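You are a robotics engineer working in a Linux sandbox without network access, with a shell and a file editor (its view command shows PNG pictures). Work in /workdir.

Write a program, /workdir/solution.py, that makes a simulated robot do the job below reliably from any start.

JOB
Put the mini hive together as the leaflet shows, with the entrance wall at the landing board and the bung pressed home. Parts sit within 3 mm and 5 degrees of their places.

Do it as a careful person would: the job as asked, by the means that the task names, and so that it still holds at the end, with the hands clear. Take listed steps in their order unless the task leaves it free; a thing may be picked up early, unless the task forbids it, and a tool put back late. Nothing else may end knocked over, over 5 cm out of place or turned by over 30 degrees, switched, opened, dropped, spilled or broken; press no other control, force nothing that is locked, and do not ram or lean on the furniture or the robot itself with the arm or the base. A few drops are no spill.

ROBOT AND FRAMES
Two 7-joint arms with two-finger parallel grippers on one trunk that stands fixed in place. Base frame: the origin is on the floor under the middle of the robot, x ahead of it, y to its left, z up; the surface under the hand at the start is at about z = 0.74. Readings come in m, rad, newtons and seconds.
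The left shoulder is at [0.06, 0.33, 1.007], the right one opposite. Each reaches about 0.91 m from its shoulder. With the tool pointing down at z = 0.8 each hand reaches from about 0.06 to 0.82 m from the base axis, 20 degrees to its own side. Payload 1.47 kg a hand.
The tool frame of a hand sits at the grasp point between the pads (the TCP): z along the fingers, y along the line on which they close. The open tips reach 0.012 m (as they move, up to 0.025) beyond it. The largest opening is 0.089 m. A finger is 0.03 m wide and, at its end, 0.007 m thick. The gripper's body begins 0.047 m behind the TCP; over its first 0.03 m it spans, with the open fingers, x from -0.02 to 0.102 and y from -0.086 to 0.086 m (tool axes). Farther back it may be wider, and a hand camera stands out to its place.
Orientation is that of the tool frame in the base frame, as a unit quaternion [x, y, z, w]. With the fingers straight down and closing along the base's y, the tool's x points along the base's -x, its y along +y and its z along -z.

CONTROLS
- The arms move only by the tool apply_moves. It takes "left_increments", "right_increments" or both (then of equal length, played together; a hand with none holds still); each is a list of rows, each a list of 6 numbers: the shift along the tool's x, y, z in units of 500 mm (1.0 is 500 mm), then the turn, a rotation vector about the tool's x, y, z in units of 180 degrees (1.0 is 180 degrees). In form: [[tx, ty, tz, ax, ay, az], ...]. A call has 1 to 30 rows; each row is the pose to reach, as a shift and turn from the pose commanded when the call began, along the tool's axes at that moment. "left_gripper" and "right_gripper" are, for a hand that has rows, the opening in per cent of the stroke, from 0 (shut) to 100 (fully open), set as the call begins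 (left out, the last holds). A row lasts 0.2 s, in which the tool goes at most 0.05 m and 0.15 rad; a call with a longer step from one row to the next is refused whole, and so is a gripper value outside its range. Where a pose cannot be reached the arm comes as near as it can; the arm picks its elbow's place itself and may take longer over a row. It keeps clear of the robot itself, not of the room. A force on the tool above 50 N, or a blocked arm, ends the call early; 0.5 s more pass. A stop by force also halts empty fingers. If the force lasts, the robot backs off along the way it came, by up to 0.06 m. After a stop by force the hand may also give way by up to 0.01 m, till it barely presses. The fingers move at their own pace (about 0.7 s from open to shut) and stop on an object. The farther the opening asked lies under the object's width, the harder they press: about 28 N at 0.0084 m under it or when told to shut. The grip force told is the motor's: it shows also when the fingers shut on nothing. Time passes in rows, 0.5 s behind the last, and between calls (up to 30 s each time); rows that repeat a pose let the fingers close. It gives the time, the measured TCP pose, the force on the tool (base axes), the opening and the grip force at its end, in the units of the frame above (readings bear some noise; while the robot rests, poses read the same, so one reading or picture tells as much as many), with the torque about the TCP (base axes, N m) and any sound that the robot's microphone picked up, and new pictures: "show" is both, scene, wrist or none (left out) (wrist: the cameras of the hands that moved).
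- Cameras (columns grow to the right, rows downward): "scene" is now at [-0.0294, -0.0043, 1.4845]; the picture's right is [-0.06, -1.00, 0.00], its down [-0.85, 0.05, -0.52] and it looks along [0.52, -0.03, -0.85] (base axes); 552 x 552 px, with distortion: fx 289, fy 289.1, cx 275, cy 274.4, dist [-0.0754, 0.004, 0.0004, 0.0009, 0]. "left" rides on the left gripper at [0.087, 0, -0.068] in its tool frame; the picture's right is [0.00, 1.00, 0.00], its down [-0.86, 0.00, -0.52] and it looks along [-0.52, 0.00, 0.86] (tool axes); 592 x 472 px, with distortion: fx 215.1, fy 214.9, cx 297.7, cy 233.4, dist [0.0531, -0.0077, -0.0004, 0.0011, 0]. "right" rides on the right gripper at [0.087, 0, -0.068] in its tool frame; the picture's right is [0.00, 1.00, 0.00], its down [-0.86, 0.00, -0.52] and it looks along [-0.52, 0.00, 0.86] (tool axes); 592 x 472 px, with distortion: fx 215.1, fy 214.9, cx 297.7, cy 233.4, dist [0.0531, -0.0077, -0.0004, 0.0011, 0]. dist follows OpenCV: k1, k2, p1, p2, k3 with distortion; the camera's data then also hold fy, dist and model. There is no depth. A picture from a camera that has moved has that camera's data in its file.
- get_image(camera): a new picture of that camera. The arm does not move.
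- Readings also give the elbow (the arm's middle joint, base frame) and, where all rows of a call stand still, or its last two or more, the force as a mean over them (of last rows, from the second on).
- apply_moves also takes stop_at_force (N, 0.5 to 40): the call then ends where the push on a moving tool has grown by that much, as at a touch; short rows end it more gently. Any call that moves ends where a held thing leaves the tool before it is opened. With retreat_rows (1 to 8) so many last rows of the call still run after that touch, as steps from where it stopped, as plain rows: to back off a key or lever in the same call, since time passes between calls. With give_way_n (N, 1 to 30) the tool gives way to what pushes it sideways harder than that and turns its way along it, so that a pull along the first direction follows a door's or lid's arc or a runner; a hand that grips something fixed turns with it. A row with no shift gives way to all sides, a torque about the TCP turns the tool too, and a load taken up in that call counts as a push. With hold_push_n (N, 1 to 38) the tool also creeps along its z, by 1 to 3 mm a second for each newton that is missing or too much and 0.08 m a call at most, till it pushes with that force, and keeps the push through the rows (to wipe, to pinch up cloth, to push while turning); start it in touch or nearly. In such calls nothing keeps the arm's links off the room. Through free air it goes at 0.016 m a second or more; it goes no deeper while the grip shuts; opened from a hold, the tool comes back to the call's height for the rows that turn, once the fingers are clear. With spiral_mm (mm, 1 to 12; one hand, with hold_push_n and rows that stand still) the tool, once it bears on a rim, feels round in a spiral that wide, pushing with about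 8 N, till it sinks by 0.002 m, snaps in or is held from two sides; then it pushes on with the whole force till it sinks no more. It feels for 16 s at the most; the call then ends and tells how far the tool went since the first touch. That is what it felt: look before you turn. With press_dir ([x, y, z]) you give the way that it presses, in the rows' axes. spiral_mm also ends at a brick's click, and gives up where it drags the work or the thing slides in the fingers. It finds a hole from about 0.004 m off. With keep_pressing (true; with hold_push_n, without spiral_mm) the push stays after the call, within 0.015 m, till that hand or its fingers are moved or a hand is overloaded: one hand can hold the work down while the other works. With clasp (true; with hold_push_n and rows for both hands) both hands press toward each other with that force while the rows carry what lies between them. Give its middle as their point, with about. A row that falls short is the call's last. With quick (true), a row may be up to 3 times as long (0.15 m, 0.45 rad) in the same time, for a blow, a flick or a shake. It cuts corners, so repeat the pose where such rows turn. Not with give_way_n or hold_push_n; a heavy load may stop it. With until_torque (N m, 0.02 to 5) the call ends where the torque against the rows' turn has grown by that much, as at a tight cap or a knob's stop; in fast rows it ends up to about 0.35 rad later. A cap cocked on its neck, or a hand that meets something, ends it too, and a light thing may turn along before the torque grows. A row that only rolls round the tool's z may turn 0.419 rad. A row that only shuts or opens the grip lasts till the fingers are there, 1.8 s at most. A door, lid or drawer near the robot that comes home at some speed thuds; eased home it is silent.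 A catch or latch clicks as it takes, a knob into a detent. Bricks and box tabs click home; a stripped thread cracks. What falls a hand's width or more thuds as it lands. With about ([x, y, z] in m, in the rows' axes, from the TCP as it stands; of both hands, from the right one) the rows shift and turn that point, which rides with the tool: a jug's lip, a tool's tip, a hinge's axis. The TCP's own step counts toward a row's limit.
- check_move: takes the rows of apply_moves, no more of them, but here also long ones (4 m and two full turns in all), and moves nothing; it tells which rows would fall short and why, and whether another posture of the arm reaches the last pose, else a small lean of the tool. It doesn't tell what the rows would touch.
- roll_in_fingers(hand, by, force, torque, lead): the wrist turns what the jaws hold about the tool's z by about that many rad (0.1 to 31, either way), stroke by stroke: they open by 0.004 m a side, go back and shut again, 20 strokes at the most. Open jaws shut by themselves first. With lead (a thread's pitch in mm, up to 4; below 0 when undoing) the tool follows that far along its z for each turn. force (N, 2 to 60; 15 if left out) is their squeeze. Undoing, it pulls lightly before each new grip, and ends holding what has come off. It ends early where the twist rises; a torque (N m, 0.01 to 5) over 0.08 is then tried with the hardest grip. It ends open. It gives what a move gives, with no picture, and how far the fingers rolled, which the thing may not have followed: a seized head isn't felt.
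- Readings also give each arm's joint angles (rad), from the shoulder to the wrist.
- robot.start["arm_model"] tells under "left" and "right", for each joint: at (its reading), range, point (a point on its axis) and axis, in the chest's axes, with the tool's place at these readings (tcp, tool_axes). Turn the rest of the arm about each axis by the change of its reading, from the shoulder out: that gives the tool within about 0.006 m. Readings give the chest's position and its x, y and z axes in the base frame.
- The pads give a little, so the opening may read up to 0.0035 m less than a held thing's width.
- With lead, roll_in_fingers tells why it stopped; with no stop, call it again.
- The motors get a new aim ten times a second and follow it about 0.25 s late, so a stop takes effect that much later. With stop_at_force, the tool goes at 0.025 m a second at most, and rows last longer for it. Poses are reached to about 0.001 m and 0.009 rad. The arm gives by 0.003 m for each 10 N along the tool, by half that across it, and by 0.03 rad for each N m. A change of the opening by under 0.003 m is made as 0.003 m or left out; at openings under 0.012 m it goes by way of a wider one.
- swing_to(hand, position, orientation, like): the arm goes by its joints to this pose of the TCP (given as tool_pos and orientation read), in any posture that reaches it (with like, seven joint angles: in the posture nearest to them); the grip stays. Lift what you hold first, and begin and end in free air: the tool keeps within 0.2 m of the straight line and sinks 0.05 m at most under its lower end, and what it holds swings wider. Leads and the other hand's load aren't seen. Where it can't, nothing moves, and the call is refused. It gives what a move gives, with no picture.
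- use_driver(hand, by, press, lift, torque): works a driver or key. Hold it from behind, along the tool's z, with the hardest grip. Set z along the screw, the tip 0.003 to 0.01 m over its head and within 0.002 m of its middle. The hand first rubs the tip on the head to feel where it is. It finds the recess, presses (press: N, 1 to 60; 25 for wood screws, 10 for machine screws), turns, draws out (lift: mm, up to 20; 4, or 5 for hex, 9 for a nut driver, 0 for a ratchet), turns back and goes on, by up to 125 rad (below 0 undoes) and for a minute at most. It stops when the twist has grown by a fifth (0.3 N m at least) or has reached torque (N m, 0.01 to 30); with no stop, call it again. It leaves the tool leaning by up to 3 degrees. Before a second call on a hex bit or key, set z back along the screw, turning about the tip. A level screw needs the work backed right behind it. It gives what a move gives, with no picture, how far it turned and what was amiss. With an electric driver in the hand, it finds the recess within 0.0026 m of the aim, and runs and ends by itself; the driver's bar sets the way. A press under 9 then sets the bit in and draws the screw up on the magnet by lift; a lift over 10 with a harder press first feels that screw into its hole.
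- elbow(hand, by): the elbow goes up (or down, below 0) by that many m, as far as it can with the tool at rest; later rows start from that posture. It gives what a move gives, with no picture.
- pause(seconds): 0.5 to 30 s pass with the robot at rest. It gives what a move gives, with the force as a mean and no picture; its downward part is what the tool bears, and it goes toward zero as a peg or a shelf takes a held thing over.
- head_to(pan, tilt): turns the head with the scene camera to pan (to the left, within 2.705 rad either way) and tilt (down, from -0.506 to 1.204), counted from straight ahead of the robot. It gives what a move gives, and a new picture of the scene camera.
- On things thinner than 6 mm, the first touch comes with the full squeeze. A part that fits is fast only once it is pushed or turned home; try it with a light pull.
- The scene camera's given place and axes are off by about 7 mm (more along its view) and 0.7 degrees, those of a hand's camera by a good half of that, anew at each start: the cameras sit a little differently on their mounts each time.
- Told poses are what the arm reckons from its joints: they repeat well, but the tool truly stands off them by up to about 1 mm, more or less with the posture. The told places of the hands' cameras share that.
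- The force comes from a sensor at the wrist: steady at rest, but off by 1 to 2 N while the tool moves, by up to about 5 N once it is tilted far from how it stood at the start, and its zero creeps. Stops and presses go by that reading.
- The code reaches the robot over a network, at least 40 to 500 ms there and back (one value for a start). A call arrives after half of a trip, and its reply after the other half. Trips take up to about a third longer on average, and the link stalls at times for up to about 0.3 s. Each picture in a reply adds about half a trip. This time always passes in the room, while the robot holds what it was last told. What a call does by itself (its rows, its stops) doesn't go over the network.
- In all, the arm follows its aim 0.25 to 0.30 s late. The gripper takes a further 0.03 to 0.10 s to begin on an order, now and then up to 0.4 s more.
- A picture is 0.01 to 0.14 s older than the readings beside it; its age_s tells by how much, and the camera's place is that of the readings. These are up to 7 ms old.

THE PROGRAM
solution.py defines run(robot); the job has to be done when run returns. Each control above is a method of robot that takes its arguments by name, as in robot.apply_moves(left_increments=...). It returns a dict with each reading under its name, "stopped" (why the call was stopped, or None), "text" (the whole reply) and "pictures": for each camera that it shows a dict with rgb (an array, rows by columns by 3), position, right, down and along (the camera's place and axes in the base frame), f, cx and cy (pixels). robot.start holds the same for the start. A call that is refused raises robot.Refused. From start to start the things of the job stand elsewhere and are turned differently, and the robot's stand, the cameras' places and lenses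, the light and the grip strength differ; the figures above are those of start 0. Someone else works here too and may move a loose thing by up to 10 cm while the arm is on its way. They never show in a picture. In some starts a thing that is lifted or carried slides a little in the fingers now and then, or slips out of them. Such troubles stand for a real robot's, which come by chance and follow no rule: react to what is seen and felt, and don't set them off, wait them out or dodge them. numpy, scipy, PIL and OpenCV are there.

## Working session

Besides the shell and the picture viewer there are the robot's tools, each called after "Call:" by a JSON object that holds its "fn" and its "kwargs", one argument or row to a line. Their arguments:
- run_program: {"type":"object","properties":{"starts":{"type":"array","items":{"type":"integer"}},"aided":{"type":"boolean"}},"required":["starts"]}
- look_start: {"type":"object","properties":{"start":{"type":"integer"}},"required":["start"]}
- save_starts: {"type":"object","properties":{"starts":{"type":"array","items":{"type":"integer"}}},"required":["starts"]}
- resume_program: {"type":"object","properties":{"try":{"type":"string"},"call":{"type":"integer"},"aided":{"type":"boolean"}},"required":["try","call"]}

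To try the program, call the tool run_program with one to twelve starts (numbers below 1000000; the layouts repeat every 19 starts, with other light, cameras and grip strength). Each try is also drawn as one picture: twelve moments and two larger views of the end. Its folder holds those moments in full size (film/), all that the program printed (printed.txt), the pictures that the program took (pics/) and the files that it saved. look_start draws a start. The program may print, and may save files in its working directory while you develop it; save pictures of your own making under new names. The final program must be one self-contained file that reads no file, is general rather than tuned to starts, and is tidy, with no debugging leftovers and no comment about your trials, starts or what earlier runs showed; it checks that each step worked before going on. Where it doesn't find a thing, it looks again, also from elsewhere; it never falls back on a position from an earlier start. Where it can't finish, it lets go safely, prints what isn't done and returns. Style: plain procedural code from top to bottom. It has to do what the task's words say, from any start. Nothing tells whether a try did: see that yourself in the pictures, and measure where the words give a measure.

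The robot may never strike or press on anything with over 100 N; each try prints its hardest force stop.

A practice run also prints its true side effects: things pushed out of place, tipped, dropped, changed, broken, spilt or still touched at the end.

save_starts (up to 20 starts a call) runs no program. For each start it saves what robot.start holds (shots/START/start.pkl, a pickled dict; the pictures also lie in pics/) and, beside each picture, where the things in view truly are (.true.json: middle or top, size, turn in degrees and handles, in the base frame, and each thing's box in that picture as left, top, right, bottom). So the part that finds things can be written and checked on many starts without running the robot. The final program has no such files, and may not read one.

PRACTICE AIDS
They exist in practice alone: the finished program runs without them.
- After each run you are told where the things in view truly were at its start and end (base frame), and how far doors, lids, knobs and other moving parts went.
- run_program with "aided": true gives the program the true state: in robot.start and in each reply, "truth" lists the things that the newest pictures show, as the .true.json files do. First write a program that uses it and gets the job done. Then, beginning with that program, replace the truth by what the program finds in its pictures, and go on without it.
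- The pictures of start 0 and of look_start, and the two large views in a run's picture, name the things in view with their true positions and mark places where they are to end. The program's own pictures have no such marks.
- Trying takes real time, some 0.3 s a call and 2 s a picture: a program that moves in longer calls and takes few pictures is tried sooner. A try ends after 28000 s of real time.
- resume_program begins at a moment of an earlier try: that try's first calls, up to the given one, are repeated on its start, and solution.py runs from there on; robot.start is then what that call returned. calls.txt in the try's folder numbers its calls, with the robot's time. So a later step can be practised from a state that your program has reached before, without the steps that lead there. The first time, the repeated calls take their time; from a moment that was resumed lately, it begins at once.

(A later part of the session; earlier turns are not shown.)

View /workdir/runs/002_start1/pics/000_scene.png

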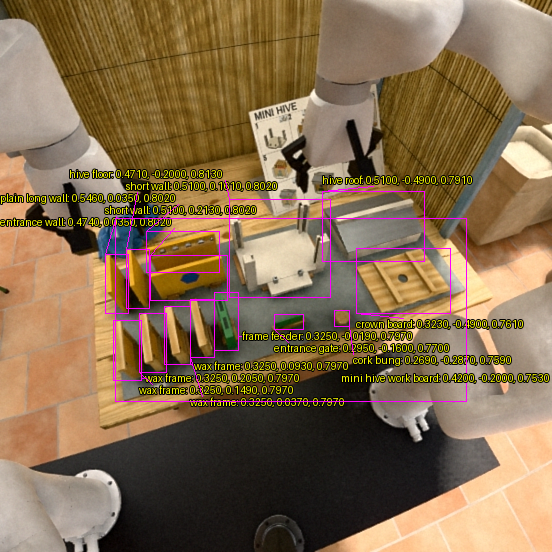

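```bash
mkdir -p /workdir/dev; cd /workdir; cat > dev/cam.py <<'E'
import numpy as np, cv2, json, pickle
from PIL import Image
def load(path):
    p=json.load(open(path.replace('.png','.json')))
    p={k:(np.array(v,float) if isinstance(v,list) else v) for k,v in p.items()}
    p['rgb']=np.array(Image.open(path).convert('RGB'))
    return p
def Kmat(p): return np.array([[p['f'],0,p['cx']],[0,p.get('fy',p['f']),p['cy']],[0,0,1.]])
def Rmat(p):
    R=np.array([p['right'],p['down'],p['along']],float)
    u,_,v=np.linalg.svd(R); return u@v
def project(p,P):
    P=np.asarray(P,float); sh=P.shape[:-1]
    c=(P.reshape(-1,3)-p['position'])@Rmat(p).T
    x=c[:,0]/c[:,2]; y=c[:,1]/c[:,2]
    k1,k2,p1,p2,k3=p['dist']; r2=x*x+y*y
    g=1+k1*r2+k2*r2*r2+k3*r2**3
    xd=x*g+2*p1*x*y+p2*(r2+2*x*x); yd=y*g+p1*(r2+2*y*y)+2*p2*x*y
    return np.stack([p['f']*xd+p['cx'],p['fy']*yd+p['cy']],-1).reshape(*sh,2)
def ray(p,uv):
    uv=np.asarray(uv,float).reshape(-1,1,2)
    n=cv2.undistortPointsIter(uv,Kmat(p),np.array(p['dist'],float),None,None,(3,50,1e-9)).reshape(-1,2)
    d=np.c_[n,np.ones(len(n))]@Rmat(p)
    return d/np.linalg.norm(d,axis=1,keepdims=True)
def onz(p,uv,z):
    d=ray(p,uv); return p['position']+d*((z-p['position'][2])/d[:,2])[:,None]
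def tri(obs):
    A=np.zeros((3,3));b=np.zeros(3)
    for p,uv in obs:
        d=ray(p,uv)[0];M=np.eye(3)-np.outer(d,d);A+=M;b+=M@p['position']
    return np.linalg.solve(A,b)
E
cd dev; python3 -c "
from cam import *
r=load('../shots/0/pics/000_right.png'); s=load('../shots/0/pics/000_scene.png')
print(onz(r,[(137,279),(297,275)],0.74))
print(onz(s,[(310,213),(390,200)],0.74))
s=load('../shots/2/pics/000_scene.png'); 
Image.fromarray(np.hstack([s['rgb'][:472],load('../shots/2/pics/000_right.png')['rgb']])).resize((1144*3//2,472*3//2),Image.LANCZOS).save('/tmp/a.png')
"
```

```text
[[ 0.6964955  -0.45920277  0.74      ]
 [ 0.68641811 -0.04709716  0.74      ]]
[[ 0.67200385 -0.16805812  0.74      ]
 [ 0.72255825 -0.470597    0.74      ]]
```

View /tmp/a.png

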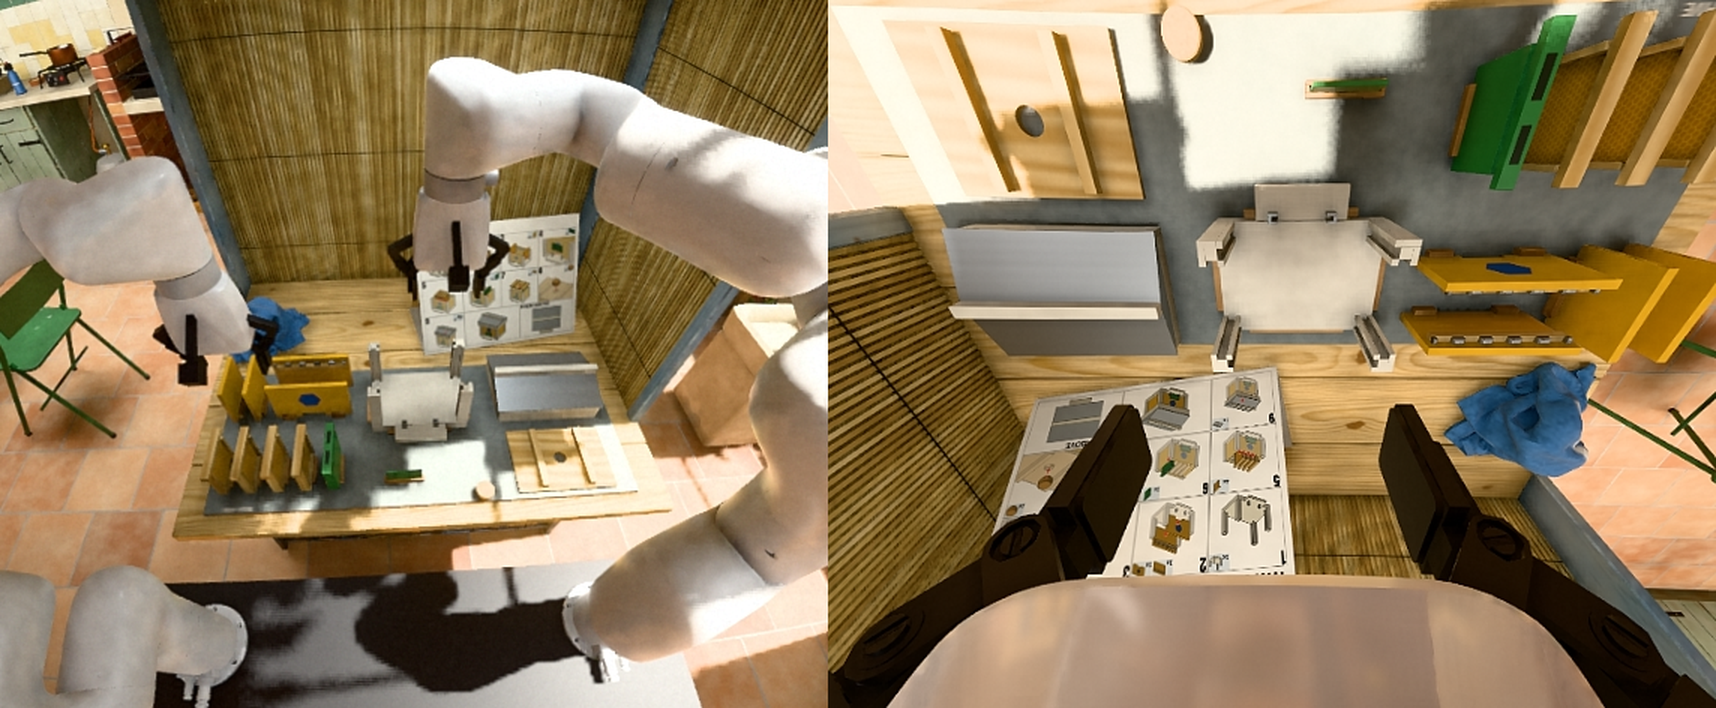

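```bash
cd /workdir; cat > dev/base.py <<'E'
import numpy as np, cv2, json
from scipy.spatial.transform import Rotation as Rot
DOWN=np.array([[-1.,0,0],[0,1,0],[0,0,-1]])
S={}
def rz(a): return Rot.from_euler('z',a,degrees=True).as_matrix()
def ry(a): return Rot.from_euler('y',a,degrees=True).as_matrix()
def rx(a): return Rot.from_euler('x',a,degrees=True).as_matrix()
def pose(h):
    r=S['r']; return np.array(r[h+'_tool_pos']),Rot.from_quat(r[h+'_orientation']).as_matrix()
def go(h,p,R=None,step=0.045,grip=None,show='none',verbose=False,hold=0,**kw):
    robot=S['robot']
    while True:
        p0,R0=pose(h)
        if R is None: R=R0
        d=R0.T@(np.array(p)-p0); w=Rot.from_matrix(R0.T@R).as_rotvec()
        n=max(1,int(np.ceil(max(np.linalg.norm(d)/step,np.linalg.norm(w)/0.14))))
        m=min(n,30-hold)
        rows=[list(d*k/n/0.5)+list(w*k/n/np.pi) for k in range(1,m+1)]
        rows+=[rows[-1]]*hold
        a={h+'_increments':rows}
        if grip is not None: a[h+'_gripper']=grip
        r=robot.apply_moves(show=show if m==n else 'none',**a,**kw)
        S['r']=r
        if verbose or r['stopped']: print(r['text'])
        if m==n or r['stopped']: return r
def look(h,cam,R,**kw):
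    return go(h,np.array(cam)-R@np.array([0.087,0,-0.068]),R,show='wrist',**kw)
def init(robot):
    S['robot']=robot; S['r']=robot.start
E
cat > dev/ex1.py <<'E'
def run(robot):
    init(robot)
    R=ry(-38)@DOWN
    go('right',[0.42,-0.25,1.1],R,verbose=True)
    look('right',[0.48,-0.25,1.0],R,verbose=True)
    for z,x in ((1.03,0.585),(0.94,0.555)):
        for y in (-0.14,-0.25,-0.36):
            look('right',[x,y,z],R)
    go('right',[0.5,-0.25,1.08],R)
    go('right',[0.4,-0.2,1.05],DOWN)
    # hive floor close-ups
    for cam,R in (([0.47,-0.05,1.03],ry(25)@DOWN),([0.33,-0.05,1.0],DOWN),([0.30,-0.05,0.9],ry(-20)@DOWN),([0.27,-0.05,0.86],ry(-30)@DOWN),([0.22,-0.01,0.92],DOWN),([0.22,-0.3,0.95],DOWN),([0.36,-0.34,1.0],DOWN),([0.28,-0.34,0.88],ry(-30)@DOWN)):
        look('right',cam,R)
    go('right',[0.35,-0.3,1.05],DOWN)
    for cam,R in (([0.51,0.185,1.0],ry(25)@DOWN),([0.42,0.185,1.0],DOWN),([0.51,0.33,1.0],ry(25)@DOWN),([0.325,0.13,1.0],ry(25)@DOWN),([0.325,0.27,1.0],ry(25)@DOWN),([0.2,0.2,0.97],DOWN)):
        look('left',cam,R)
E
cat dev/base.py dev/ex1.py > solution.py
```

```text
(no output)
```

Call:
{"fn": "run_program", "kwargs": {
  "starts": [0]
}}

```text
start 0: the program ran to its end; ended at 52 s after 25 calls; force stops 0; side effects: none; picture: runs/003_start0/film.png
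truly, at the start (base frame, m): entrance wall middle [0.474, 0.185, 0.802], turned -90.0 degrees; short wall middle [0.51, 0.363, 0.802], turned -90.0 degrees; plain long wall middle [0.546, 0.185, 0.802], turned 90.0 degrees; short wall middle [0.51, 0.311, 0.802], turned -90.0 degrees; wax frame middle [0.325, 0.355, 0.797], turned -90.0 degrees; wax frame middle [0.325, 0.299, 0.797], turned -90.0 degrees; wax frame middle [0.325, 0.243, 0.797], turned -90.0 degrees; wax frame middle [0.325, 0.187, 0.797], turned -90.0 degrees; frame feeder middle [0.325, 0.131, 0.797], turned -90.0 degrees; entrance gate middle [0.295, -0.01, 0.77], turned -90.0 degrees; crown board middle [0.295, -0.324, 0.761], turned 95.0 degrees; hive roof middle [0.51, -0.34, 0.791], turned -90.0 degrees; cork bung middle [0.233, -0.179, 0.756], turned 111.0 degrees; hive floor middle [0.471, -0.05, 0.813], turned -90.0 degrees; mini hive work board middle [0.42, -0.05, 0.753], turned -90.0 degrees
truly, at the end (base frame, m): entrance wall middle [0.474, 0.185, 0.802], turned -90.0 degrees; short wall middle [0.51, 0.363, 0.802], turned -90.0 degrees; plain long wall middle [0.546, 0.185, 0.802], turned 90.0 degrees; short wall middle [0.51, 0.311, 0.802], turned -90.0 degrees; wax frame middle [0.325, 0.355, 0.797], turned -90.0 degrees; wax frame middle [0.325, 0.299, 0.797], turned -90.0 degrees; wax frame middle [0.325, 0.243, 0.797], turned -90.0 degrees; wax frame middle [0.325, 0.187, 0.797], turned -90.0 degrees; frame feeder middle [0.325, 0.131, 0.797], turned -90.0 degrees; entrance gate middle [0.295, -0.01, 0.77], turned -90.0 degrees; crown board middle [0.295, -0.324, 0.761], turned 95.0 degrees; hive roof middle [0.51, -0.34, 0.791], turned -90.0 degrees; cork bung middle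 [0.233, -0.179, 0.756], turned 111.0 degrees; mini hive work board middle [0.42, -0.05, 0.753], turned -90.0 degrees; hive floor middle [0.471, -0.05, 0.813], turned -90.0 degrees
t: 1.7
left_tool_pos: [0.3692, 0.2792, 1.1154]
left_orientation: [-0.001, 1.0, 0.0, 0.0]
left_wrist_force: [0.0, -0.3, 0.0]
left_moment: [0.06, -0.01, 0.0]
left_gripper_width: 0.0888
left_grasp_force: 0.1
left_joint angles: [1.236, -0.778, -0.648, 2.082, -0.443, 1.71, -2.464]
left_elbow: [0.032, 0.507, 1.2449]
right_tool_pos: [0.4194, -0.2497, 1.0998]
right_orientation: [-0.002, 0.946, 0.002, 0.325]
right_wrist_force: [0.1, 0.1, -0.1]
right_moment: [-0.01, 0.01, -0.01]
right_gripper_width: 0.0888
right_grasp_force: 0.0
right_joint angles: [0.464, -0.874, -0.122, 2.608, -0.424, 0.81, -2.59]
right_elbow: [-0.109, -0.4211, 1.2349]
right joints allow a turn about the tool's z of: [6.283, -0.873]
chest position: [-0.0001, 0.0001, 1.0071]
chest axes: [[1.0, -0.0001, 0.0], [0.0001, 1.0, 0.0], [0.0, 0.0, 1.0]]
head pan, tilt: [-0.059, 1.019]
t: 3.4
left_tool_pos: [0.3691, 0.2791, 1.1155]
left_orientation: [-0.001, 1.0, 0.0, 0.001]
left_wrist_force: [-0.1, -0.1, 0.3]
left_moment: [0.02, -0.02, 0.01]
left_gripper_width: 0.0888
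left_grasp_force: 0.1
left_joint angles: [1.236, -0.78, -0.648, 2.082, -0.443, 1.71, -2.464]
left_elbow: [0.032, 0.507, 1.2449]
right_tool_pos: [0.5915, -0.2512, 1.0007]
right_orientation: [0.002, 0.946, -0.002, 0.326]
right_wrist_force: [0.8, -0.1, 0.1]
right_moment: [0.02, 0.09, 0.0]
right_gripper_width: 0.0888
right_grasp_force: 0.0
right_joint angles: [0.443, -0.141, -0.304, 2.367, -0.468, 0.278, -2.601]
right_elbow: [0.074, -0.341, 1.304]
right joints allow a turn about the tool's z of: [6.283, -0.524]
chest position: [0.0, 0.0001, 1.0071]
chest axes: [[1.0, 0.0, -0.0001], [0.0, 1.0, 0.0], [0.0001, 0.0, 1.0]]
head pan, tilt: [-0.059, 1.019]
```

```bash
cd /workdir; ls runs/003_start0 runs/003_start0/pics | head -80; cat > dev/sheet.py <<'E'
import sys
from PIL import Image
# usage: sheet.py out cols scale rot files...
out,cols,sc,rot=sys.argv[1],int(sys.argv[2]),float(sys.argv[3]),int(sys.argv[4])
ims=[Image.open(f).convert('RGB') for f in sys.argv[5:]]
ims=[(im.rotate(180) if rot else im).resize((int(im.width*sc),int(im.height*sc)),Image.LANCZOS) for im in ims]
w=max(i.width for i in ims);h=max(i.height for i in ims)
W=Image.new('RGB',(w*cols,h*((len(ims)+cols-1)//cols)))
for i,im in enumerate(ims): W.paste(im,((i%cols)*w,(i//cols)*h))
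W.save(out)
E
python3 dev/sheet.py /tmp/a.png 1 2.5 1 $(ls runs/003_start0/pics/*right.png | sed -n 2p)
```

```text
runs/003_start0:
calls.txt
film
film.png
pics
printed.txt
solution.py

runs/003_start0/pics:
000_left.json
000_left.png
000_right.json
000_right.png
000_scene.json
000_scene.png
002_right.json
002_right.png
003_right.json
003_right.png
005_right.json
005_right.png
006_right.json
006_right.png
007_right.json
007_right.png
009_right.json
009_right.png
010_right.json
010_right.png
014_right.json
014_right.png
015_right.json
015_right.png
017_right.json
017_right.png
018_right.json
018_right.png
019_right.json
019_right.png
020_right.json
020_right.png
022_right.json
022_right.png
023_right.json
023_right.png
026_left.json
026_left.png
027_left.json
027_left.png
029_left.json
029_left.png
030_left.json
030_left.png
031_left.json
031_left.png
033_left.json
033_left.png
```

View /tmp/a.png

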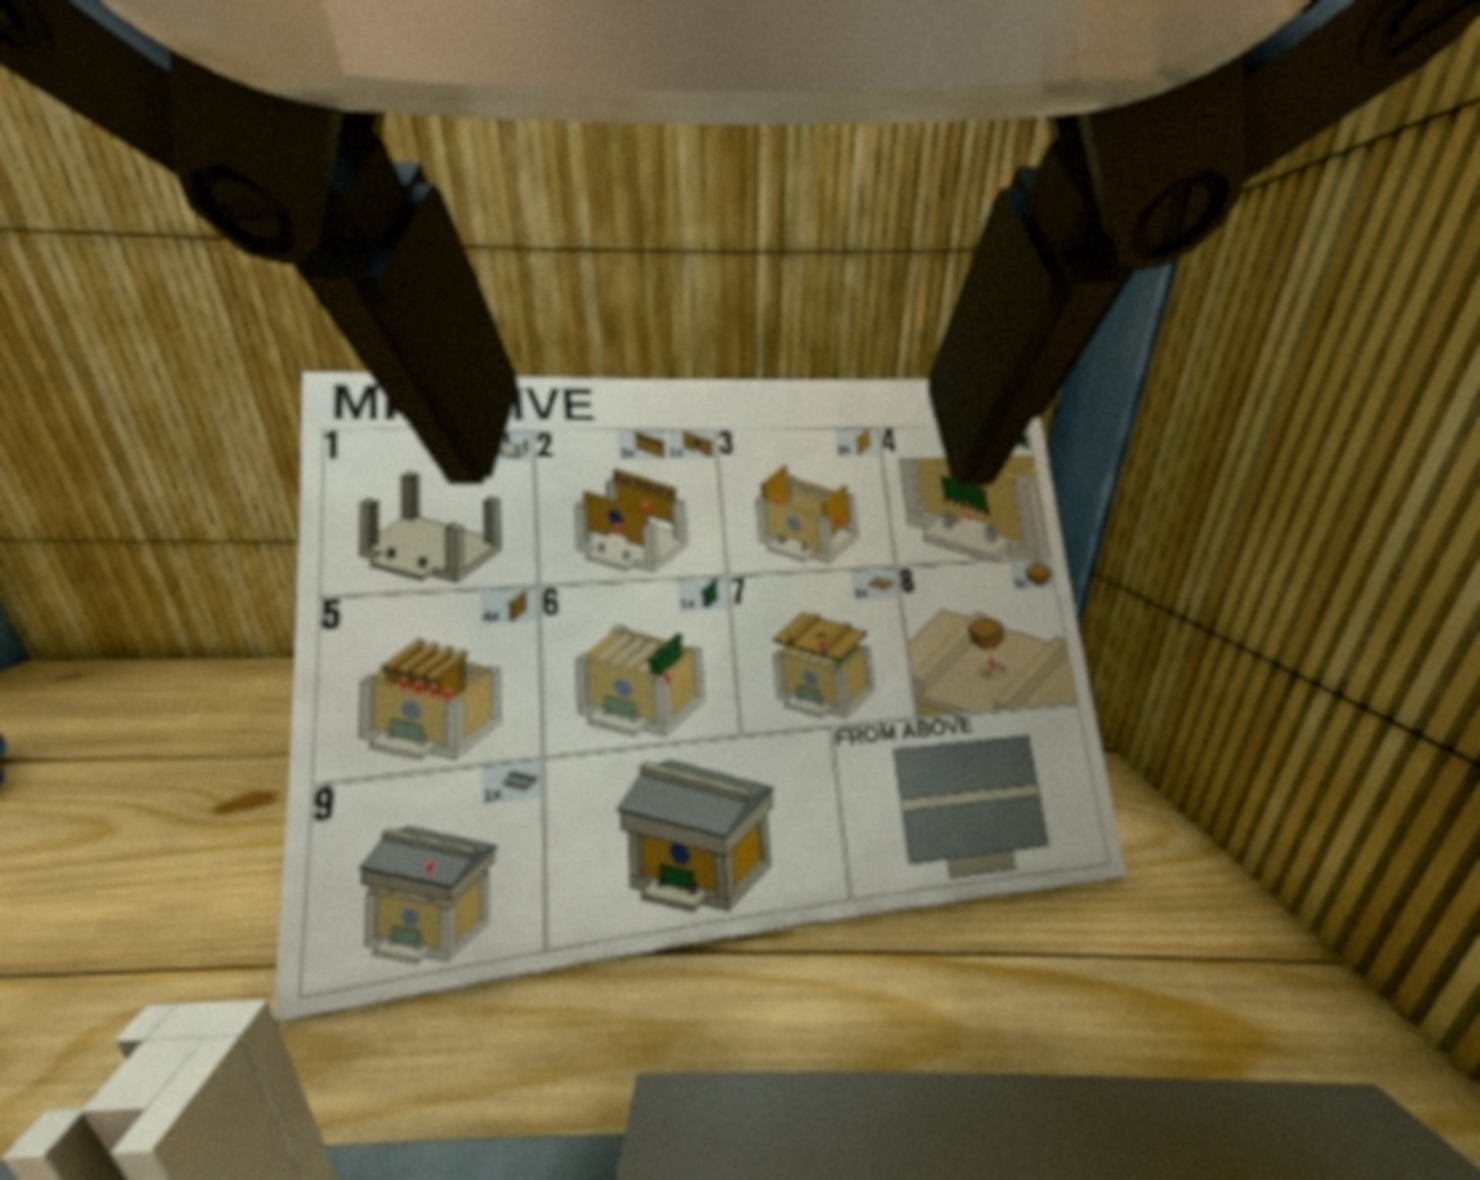

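```bash
cd /workdir; P=runs/003_start0/pics; python3 - <<'E'
from PIL import Image
P='/workdir/runs/003_start0/pics/'
ims=[Image.open(P+f'{n}_right.png').rotate(180).crop((100,130,500,400)).resize((880,594),Image.LANCZOS) for n in ('007','009','003','006')]
W=Image.new('RGB',(1760,1188))
for i,im in enumerate(ims): W.paste(im,((i%2)*880,(i//2)*594))
W.save('/tmp/a.png')
E
python3 dev/sheet.py /tmp/b.png 3 1 1 $P/01[4-9]_right.png $P/02*right.png
```

```text
(no output)
```

View /tmp/a.png

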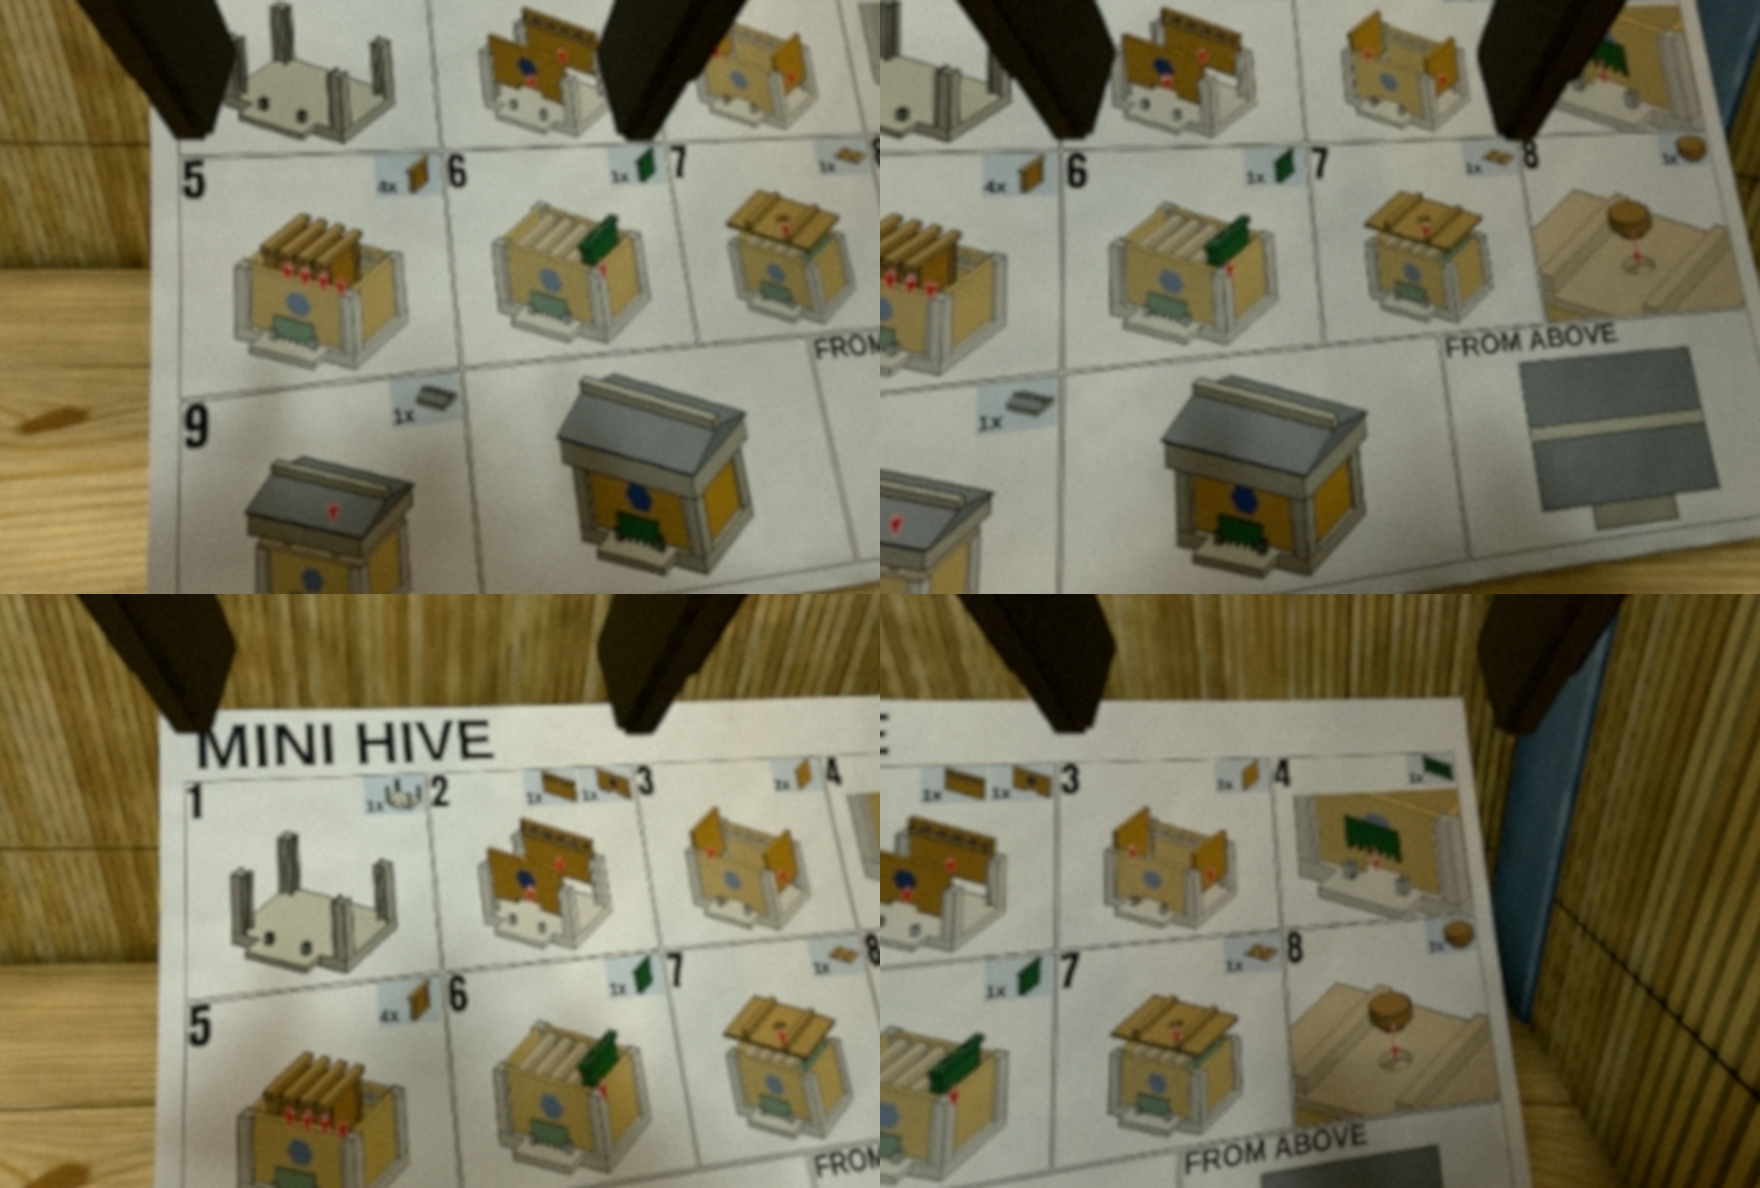

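View /tmp/b.png

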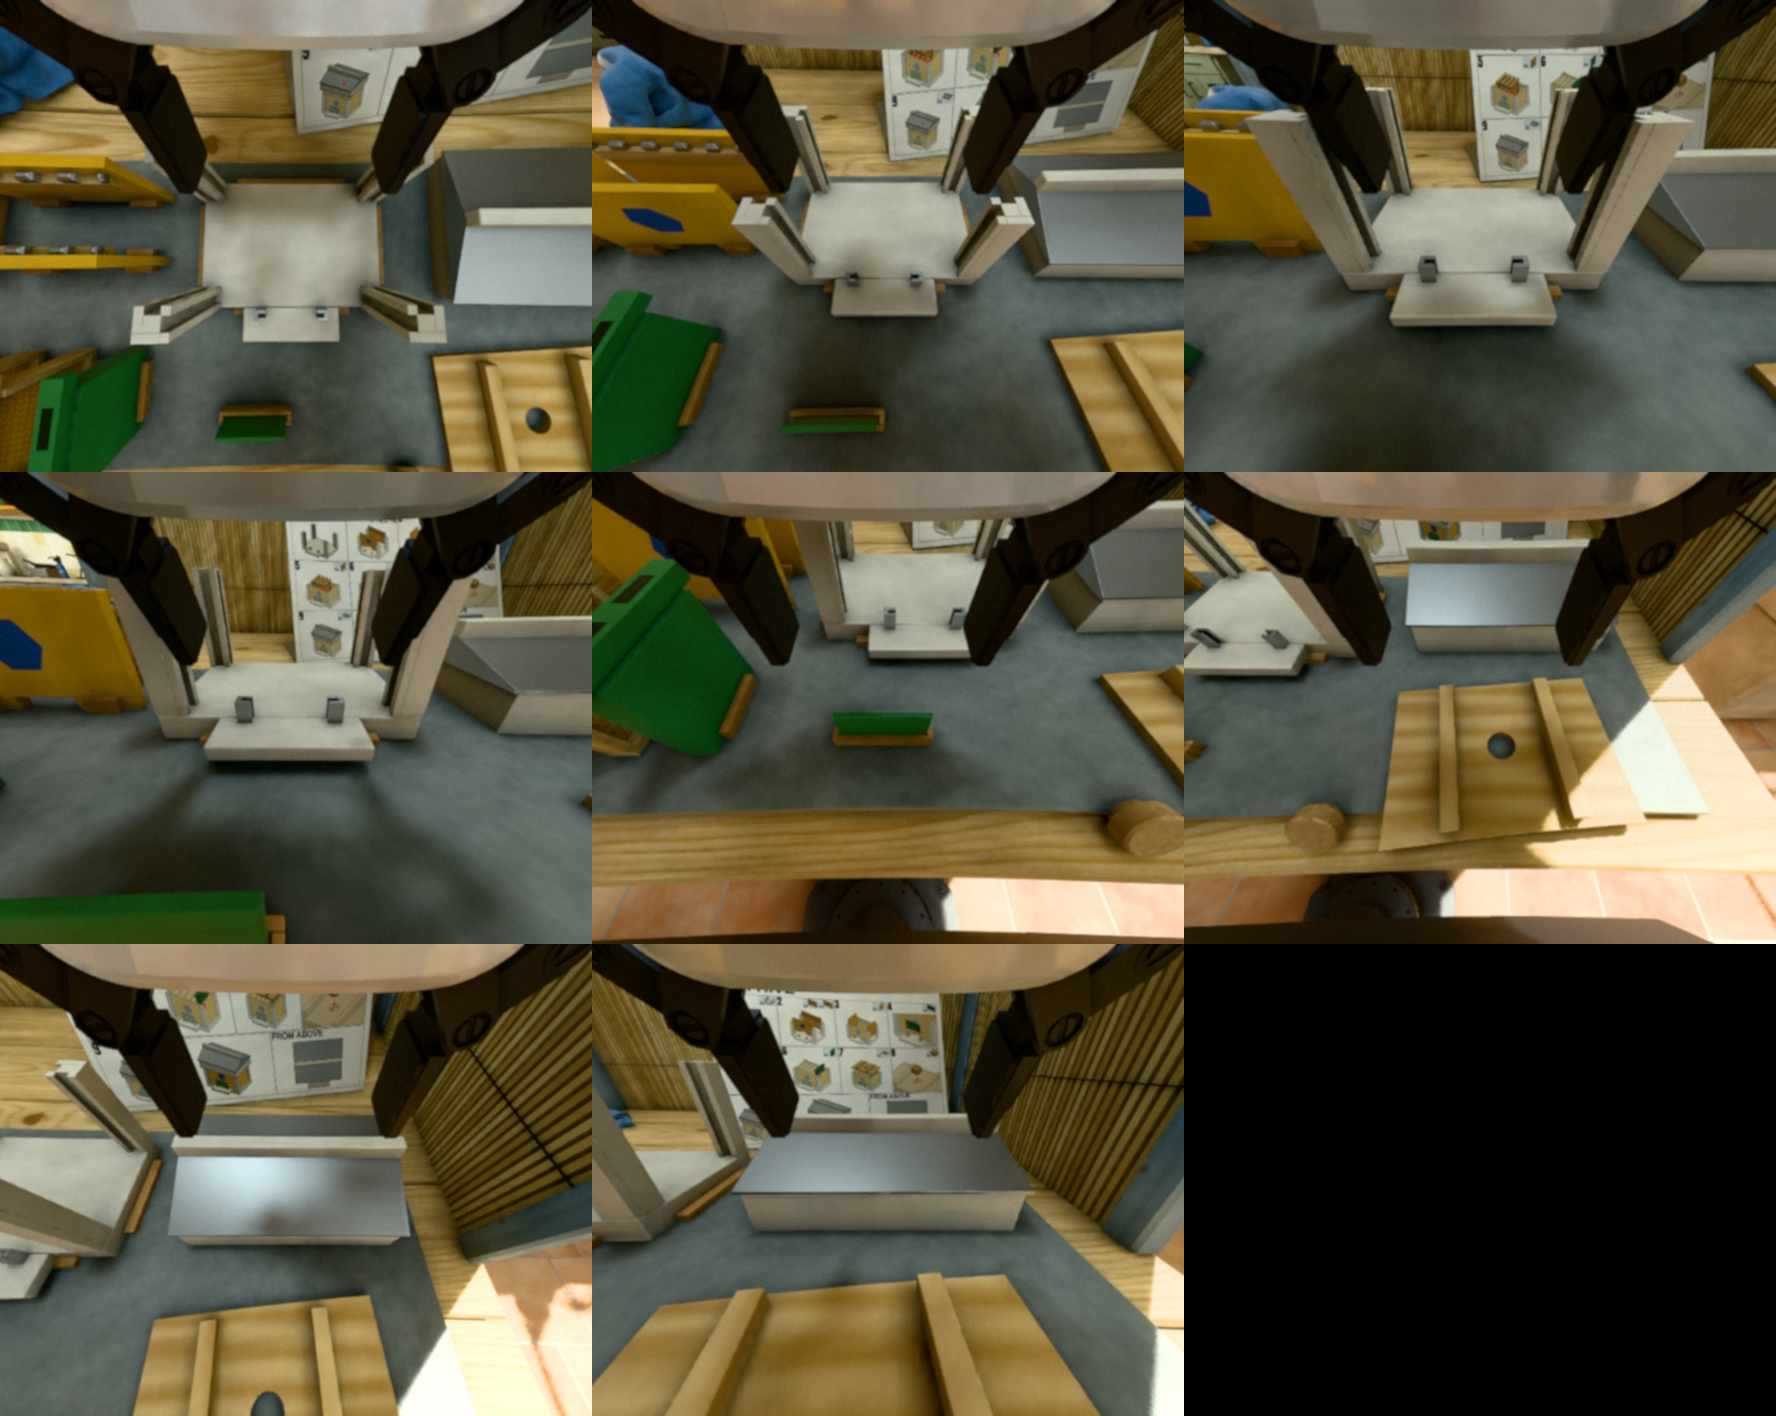

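```bash
cd /workdir; P=runs/003_start0/pics; python3 dev/sheet.py /tmp/b.png 3 1 1 $P/02*left.png $P/03*left.png; cat runs/003_start0/calls.txt | head -5
```

```text
1 1.7 s apply_moves
2 3.4 s apply_moves
3 5.8 s apply_moves
4 7.2 s apply_moves
5 9.5 s apply_moves
```

View /tmp/b.png

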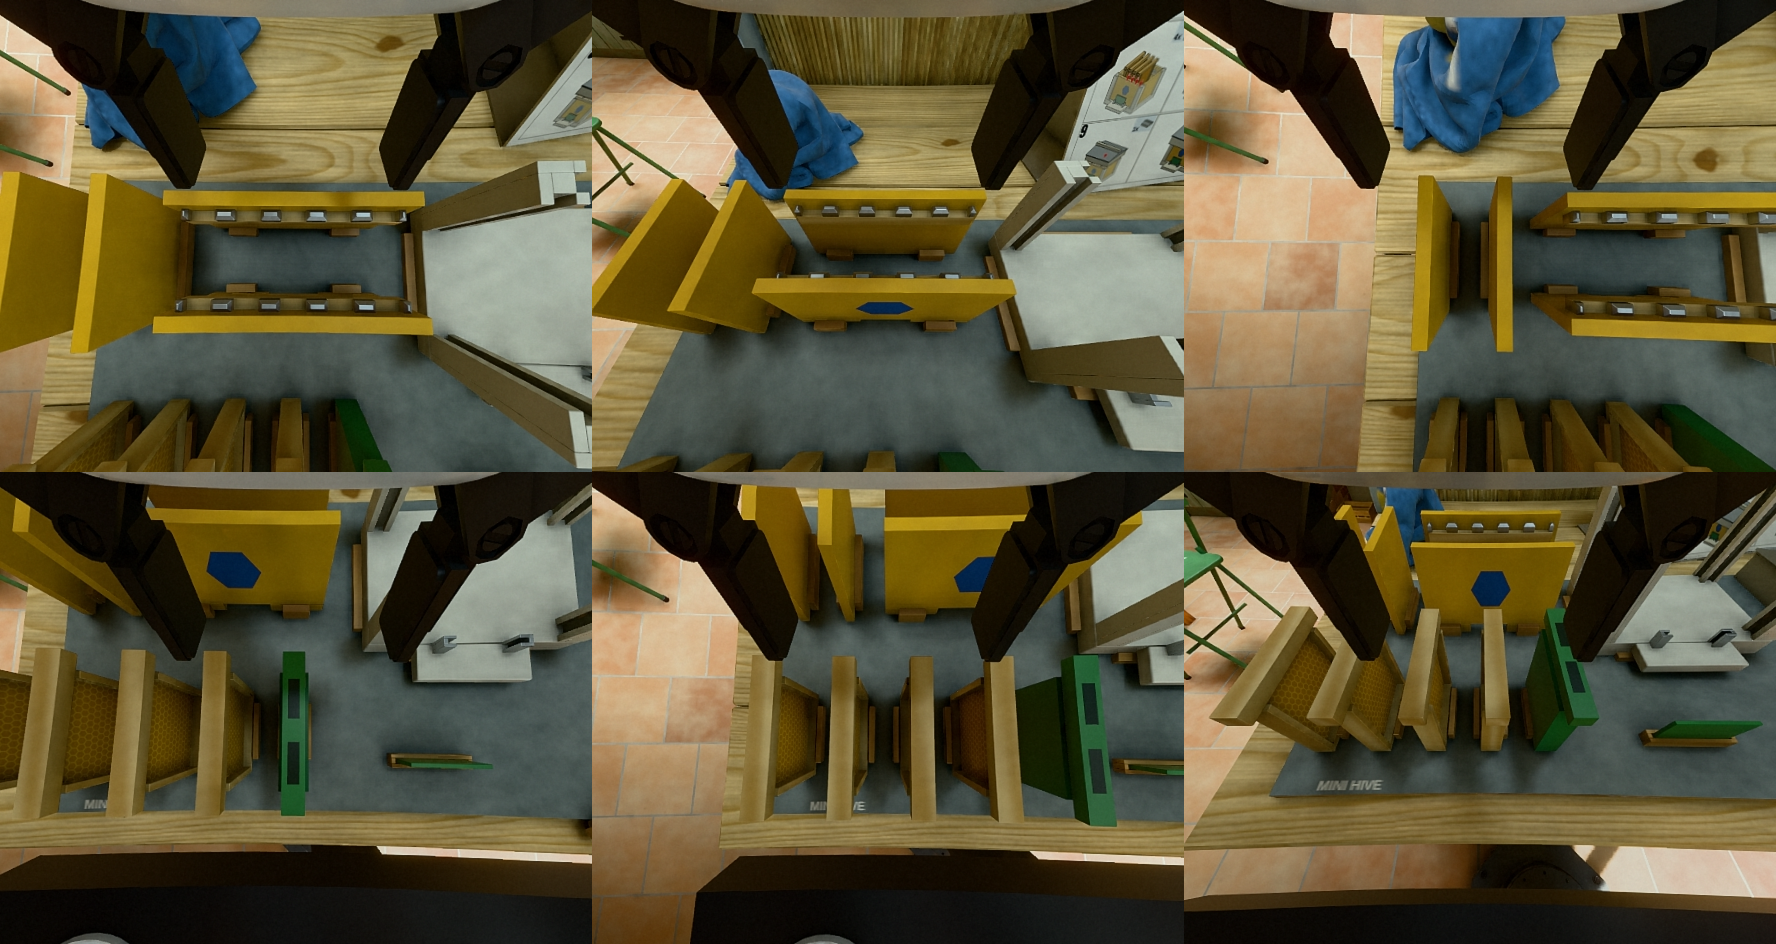

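```bash
cd /workdir; cat > dev/ex2.py <<'E'
def run(robot):
    init(robot)
    go('right',[0.3,-0.45,1.1],DOWN)
    def L(cam,R,tag):
        r=look('left',cam,R); print(tag,cam,r['left_tool_pos'],r.get('left joints allow a turn about the tool\'s z of'))
    go('left',[0.45,0.05,1.0],DOWN)
    L([0.42,0.04,0.97],DOWN,'post FL')
    L([0.42,-0.14,0.97],DOWN,'post FR')
    L([0.49,0.04,0.97],DOWN,'post BL')
    L([0.41,-0.05,0.97],DOWN,'mid')
    L([0.40,-0.05,0.89],DOWN,'guides')
    L([0.37,-0.05,0.86],DOWN,'guides2')
    L([0.40,-0.05,0.98],DOWN,'mid')
    L([0.49,0.04,0.98],rz(-90)@DOWN,'side')
    L([0.55,0.04,0.97],rz(-90)@DOWN,'side BL')
    L([0.51,0.25,0.96],rz(-90)@DOWN,'walls side')
    L([0.51,0.44,0.96],rz(-90)@DOWN,'short side')
    L([0.325,0.44,0.95],rz(-90)@DOWN,'frames side')
    L([0.325,0.50,0.87],rz(-90)@ry(-25)@DOWN,'frames side low')
    L([0.325,0.50,0.98],rz(-90)@DOWN,'up')
    L([0.48,0.185,0.95],DOWN,'rail')
    L([0.44,0.185,0.95],DOWN,'rail')
    L([0.295,-0.01,0.95],DOWN,'gate')
    L([0.285,-0.01,0.87],DOWN,'gate')
    L([0.22,-0.01,0.83],ry(-20)@DOWN,'gate front')
    L([0.22,-0.01,0.96],DOWN,'up')
    L([0.3,0.0,0.96],rz(60)@DOWN,'feeder')
    L([0.3,0.02,0.96],rz(90)@DOWN,'feeder')
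    L([0.25,0.05,0.96],rz(45)@DOWN,'feeder')
    L([0.24,0.16,0.94],DOWN,'frames')
E
cat dev/base.py dev/ex2.py > solution.py
```

```text
(no output)
```

Call:
{"fn": "run_program", "kwargs": {
  "starts": [0]
}}

```text
start 0: the program ran to its end; ended at 46 s after 26 calls; force stops 0; side effects: none; picture: runs/004_start0/film.png
truly, at the start (base frame, m): entrance wall middle [0.474, 0.185, 0.802], turned -90.0 degrees; short wall middle [0.51, 0.363, 0.802], turned -90.0 degrees; plain long wall middle [0.546, 0.185, 0.802], turned 90.0 degrees; short wall middle [0.51, 0.311, 0.802], turned -90.0 degrees; wax frame middle [0.325, 0.355, 0.797], turned -90.0 degrees; wax frame middle [0.325, 0.299, 0.797], turned -90.0 degrees; wax frame middle [0.325, 0.243, 0.797], turned -90.0 degrees; wax frame middle [0.325, 0.187, 0.797], turned -90.0 degrees; frame feeder middle [0.325, 0.131, 0.797], turned -90.0 degrees; entrance gate middle [0.295, -0.01, 0.77], turned -90.0 degrees; crown board middle [0.295, -0.324, 0.761], turned 95.0 degrees; hive roof middle [0.51, -0.34, 0.791], turned -90.0 degrees; cork bung middle [0.233, -0.179, 0.756], turned 111.0 degrees; hive floor middle [0.471, -0.05, 0.813], turned -90.0 degrees; mini hive work board middle [0.42, -0.05, 0.753], turned -90.0 degrees
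truly, at the end (base frame, m): entrance wall middle [0.474, 0.185, 0.802], turned -90.0 degrees; short wall middle [0.51, 0.363, 0.802], turned -90.0 degrees; plain long wall middle [0.546, 0.185, 0.802], turned 90.0 degrees; short wall middle [0.51, 0.311, 0.802], turned -90.0 degrees; wax frame middle [0.325, 0.355, 0.797], turned -90.0 degrees; wax frame middle [0.325, 0.299, 0.797], turned -90.0 degrees; wax frame middle [0.325, 0.243, 0.797], turned -90.0 degrees; wax frame middle [0.325, 0.187, 0.797], turned -90.0 degrees; frame feeder middle [0.325, 0.131, 0.797], turned -90.0 degrees; entrance gate middle [0.295, -0.01, 0.77], turned -90.0 degrees; crown board middle [0.295, -0.324, 0.761], turned 95.0 degrees; hive roof middle [0.51, -0.34, 0.791], turned -90.0 degrees; cork bung middle [0.233, -0.179, 0.756], turned 111.0 degrees; mini hive work board middle [0.42, -0.05, 0.753], turned -90.0 degrees; hive floor middle [0.471, -0.051, 0.813], turned -90.0 degrees
, 2.201, -0.565, 1.866, -2.841]
right_elbow: [-0.0789, -0.524, 1.185]
left joints allow a turn about the tool's z of: [0.0, -6.109]
the left forearm leant on something, up to 33 N
chest position: [-0.0003, -0.0, 1.0071]
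chest axes: [[1.0, 0.0, 0.0002], [0.0, 1.0, 0.0001], [-0.0002, -0.0001, 1.0]]
head pan, tilt: [-0.059, 1.019]
stops so far: 1
stopped in row 2 (left hand): the arm was blocked (forearm on something outside); the commanded pose is now the measured one
frames side low [0.325, 0.5, 0.87] [0.4308, 0.103, 0.9014] [0.0, -6.109]
t: 26.8
left_tool_pos: [0.4305, 0.1101, 0.9075]
left_orientation: [0.647, 0.763, 0.004, 0.009]
left_wrist_force: [-0.5, -0.3, -0.1]
left_moment: [0.03, -0.06, 0.0]
left_gripper_width: 0.0888
left_grasp_force: 0.0
left_joint angles: [-0.572, 1.902, 2.164, 2.166, -1.56, 2.232, -3.058]
left_elbow: [0.3242, 0.449, 0.9389]
left hand out of reach, approached as far as the arm can: row 1 (row 1: joint 2, 7 at its end (1 is at the shoulder); short by 0.021 m and 0.017 rad)
right_tool_pos: [0.3004, -0.4493, 1.1007]
right_orientation: [0.0, 1.0, 0.0, 0.0]
right_wrist_force: [0.1, -0.1, 0.2]
right_moment: [0.0, 0.01, -0.01]
right_gripper_width: 0.0888
right_grasp_force: 0.1
right_joint angles: [0.819, -1.068, -0.625, 2.201, -0.565, 1.866, -2.841]
right_elbow: [-0.0789, -0.524, 1.185]
left joints allow a turn about the tool's z of: [0.0, -6.109]
the left forearm leant on something, up to 46 N
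chest position: [-0.0001, -0.0, 1.0071]
chest axes: [[1.0, 0.0, 0.0], [0.0, 1.0, 0.0001], [0.0, -0.0001, 1.0]]
head pan, tilt: [-0.059, 1.019]
hardest press of base, trunk or arm so far: 42 N
stops so far: 2
stopped in row 2 (left hand): the arm was blocked (forearm on something outside); the commanded pose is now the measured one
up [0.325, 0.5, 0.98] [0.4305, 0.1101, 0.9075] [0.0, -6.109]
rail [0.48, 0.185, 0.95] [0.5685, 0.1859, 0.883] [0.873, -5.061]
rail [0.44, 0.185, 0.95] [0.5261, 0.185, 0.8812] [1.047, -5.061]
gate [0.295, -0.01, 0.95] [0.3823, -0.0102, 0.8831] [1.571, -4.538]
gate [0.285, -0.01, 0.87] [0.3717, -0.0097, 0.8015] [1.571, -4.538]
gate front [0.22, -0.01, 0.83] [0.3249, -0.0094, 0.7969] [1.92, -4.363]
up [0.22, -0.01, 0.96] [0.3075, -0.0109, 0.8916] [1.745, -5.061]
feeder [0.3, 0.0, 0.96] [0.3428, 0.0754, 0.8917] [2.618, -4.189]
feeder [0.3, 0.02, 0.96] [0.3005, 0.1069, 0.8919] [3.316, -3.665]
feeder [0.25, 0.05, 0.96] [0.3113, 0.1114, 0.8923] [2.443, -4.538]
frames [0.24, 0.16, 0.94] [0.3265, 0.1602, 0.8718] [1.571, -5.411]
```

```bash
cd /workdir; P=runs/004_start0/pics; ls $P/*left.png | tr '\n' ' '; grep -c . runs/004_start0/printed.txt; python3 dev/sheet.py /tmp/b.png 3 1 1 $(ls $P/*left.png | sed -n '2,7p;16,17p;19,20p;23p;25p')
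```

```text
runs/004_start0/pics/000_left.png runs/004_start0/pics/004_left.png runs/004_start0/pics/005_left.png runs/004_start0/pics/006_left.png runs/004_start0/pics/008_left.png runs/004_start0/pics/009_left.png runs/004_start0/pics/010_left.png runs/004_start0/pics/011_left.png runs/004_start0/pics/013_left.png runs/004_start0/pics/014_left.png runs/004_start0/pics/015_left.png runs/004_start0/pics/017_left.png runs/004_start0/pics/018_left.png runs/004_start0/pics/019_left.png runs/004_start0/pics/020_left.png runs/004_start0/pics/022_left.png runs/004_start0/pics/023_left.png runs/004_start0/pics/024_left.png runs/004_start0/pics/026_left.png runs/004_start0/pics/027_left.png runs/004_start0/pics/028_left.png runs/004_start0/pics/029_left.png runs/004_start0/pics/031_left.png runs/004_start0/pics/032_left.png runs/004_start0/pics/033_left.png 75
```

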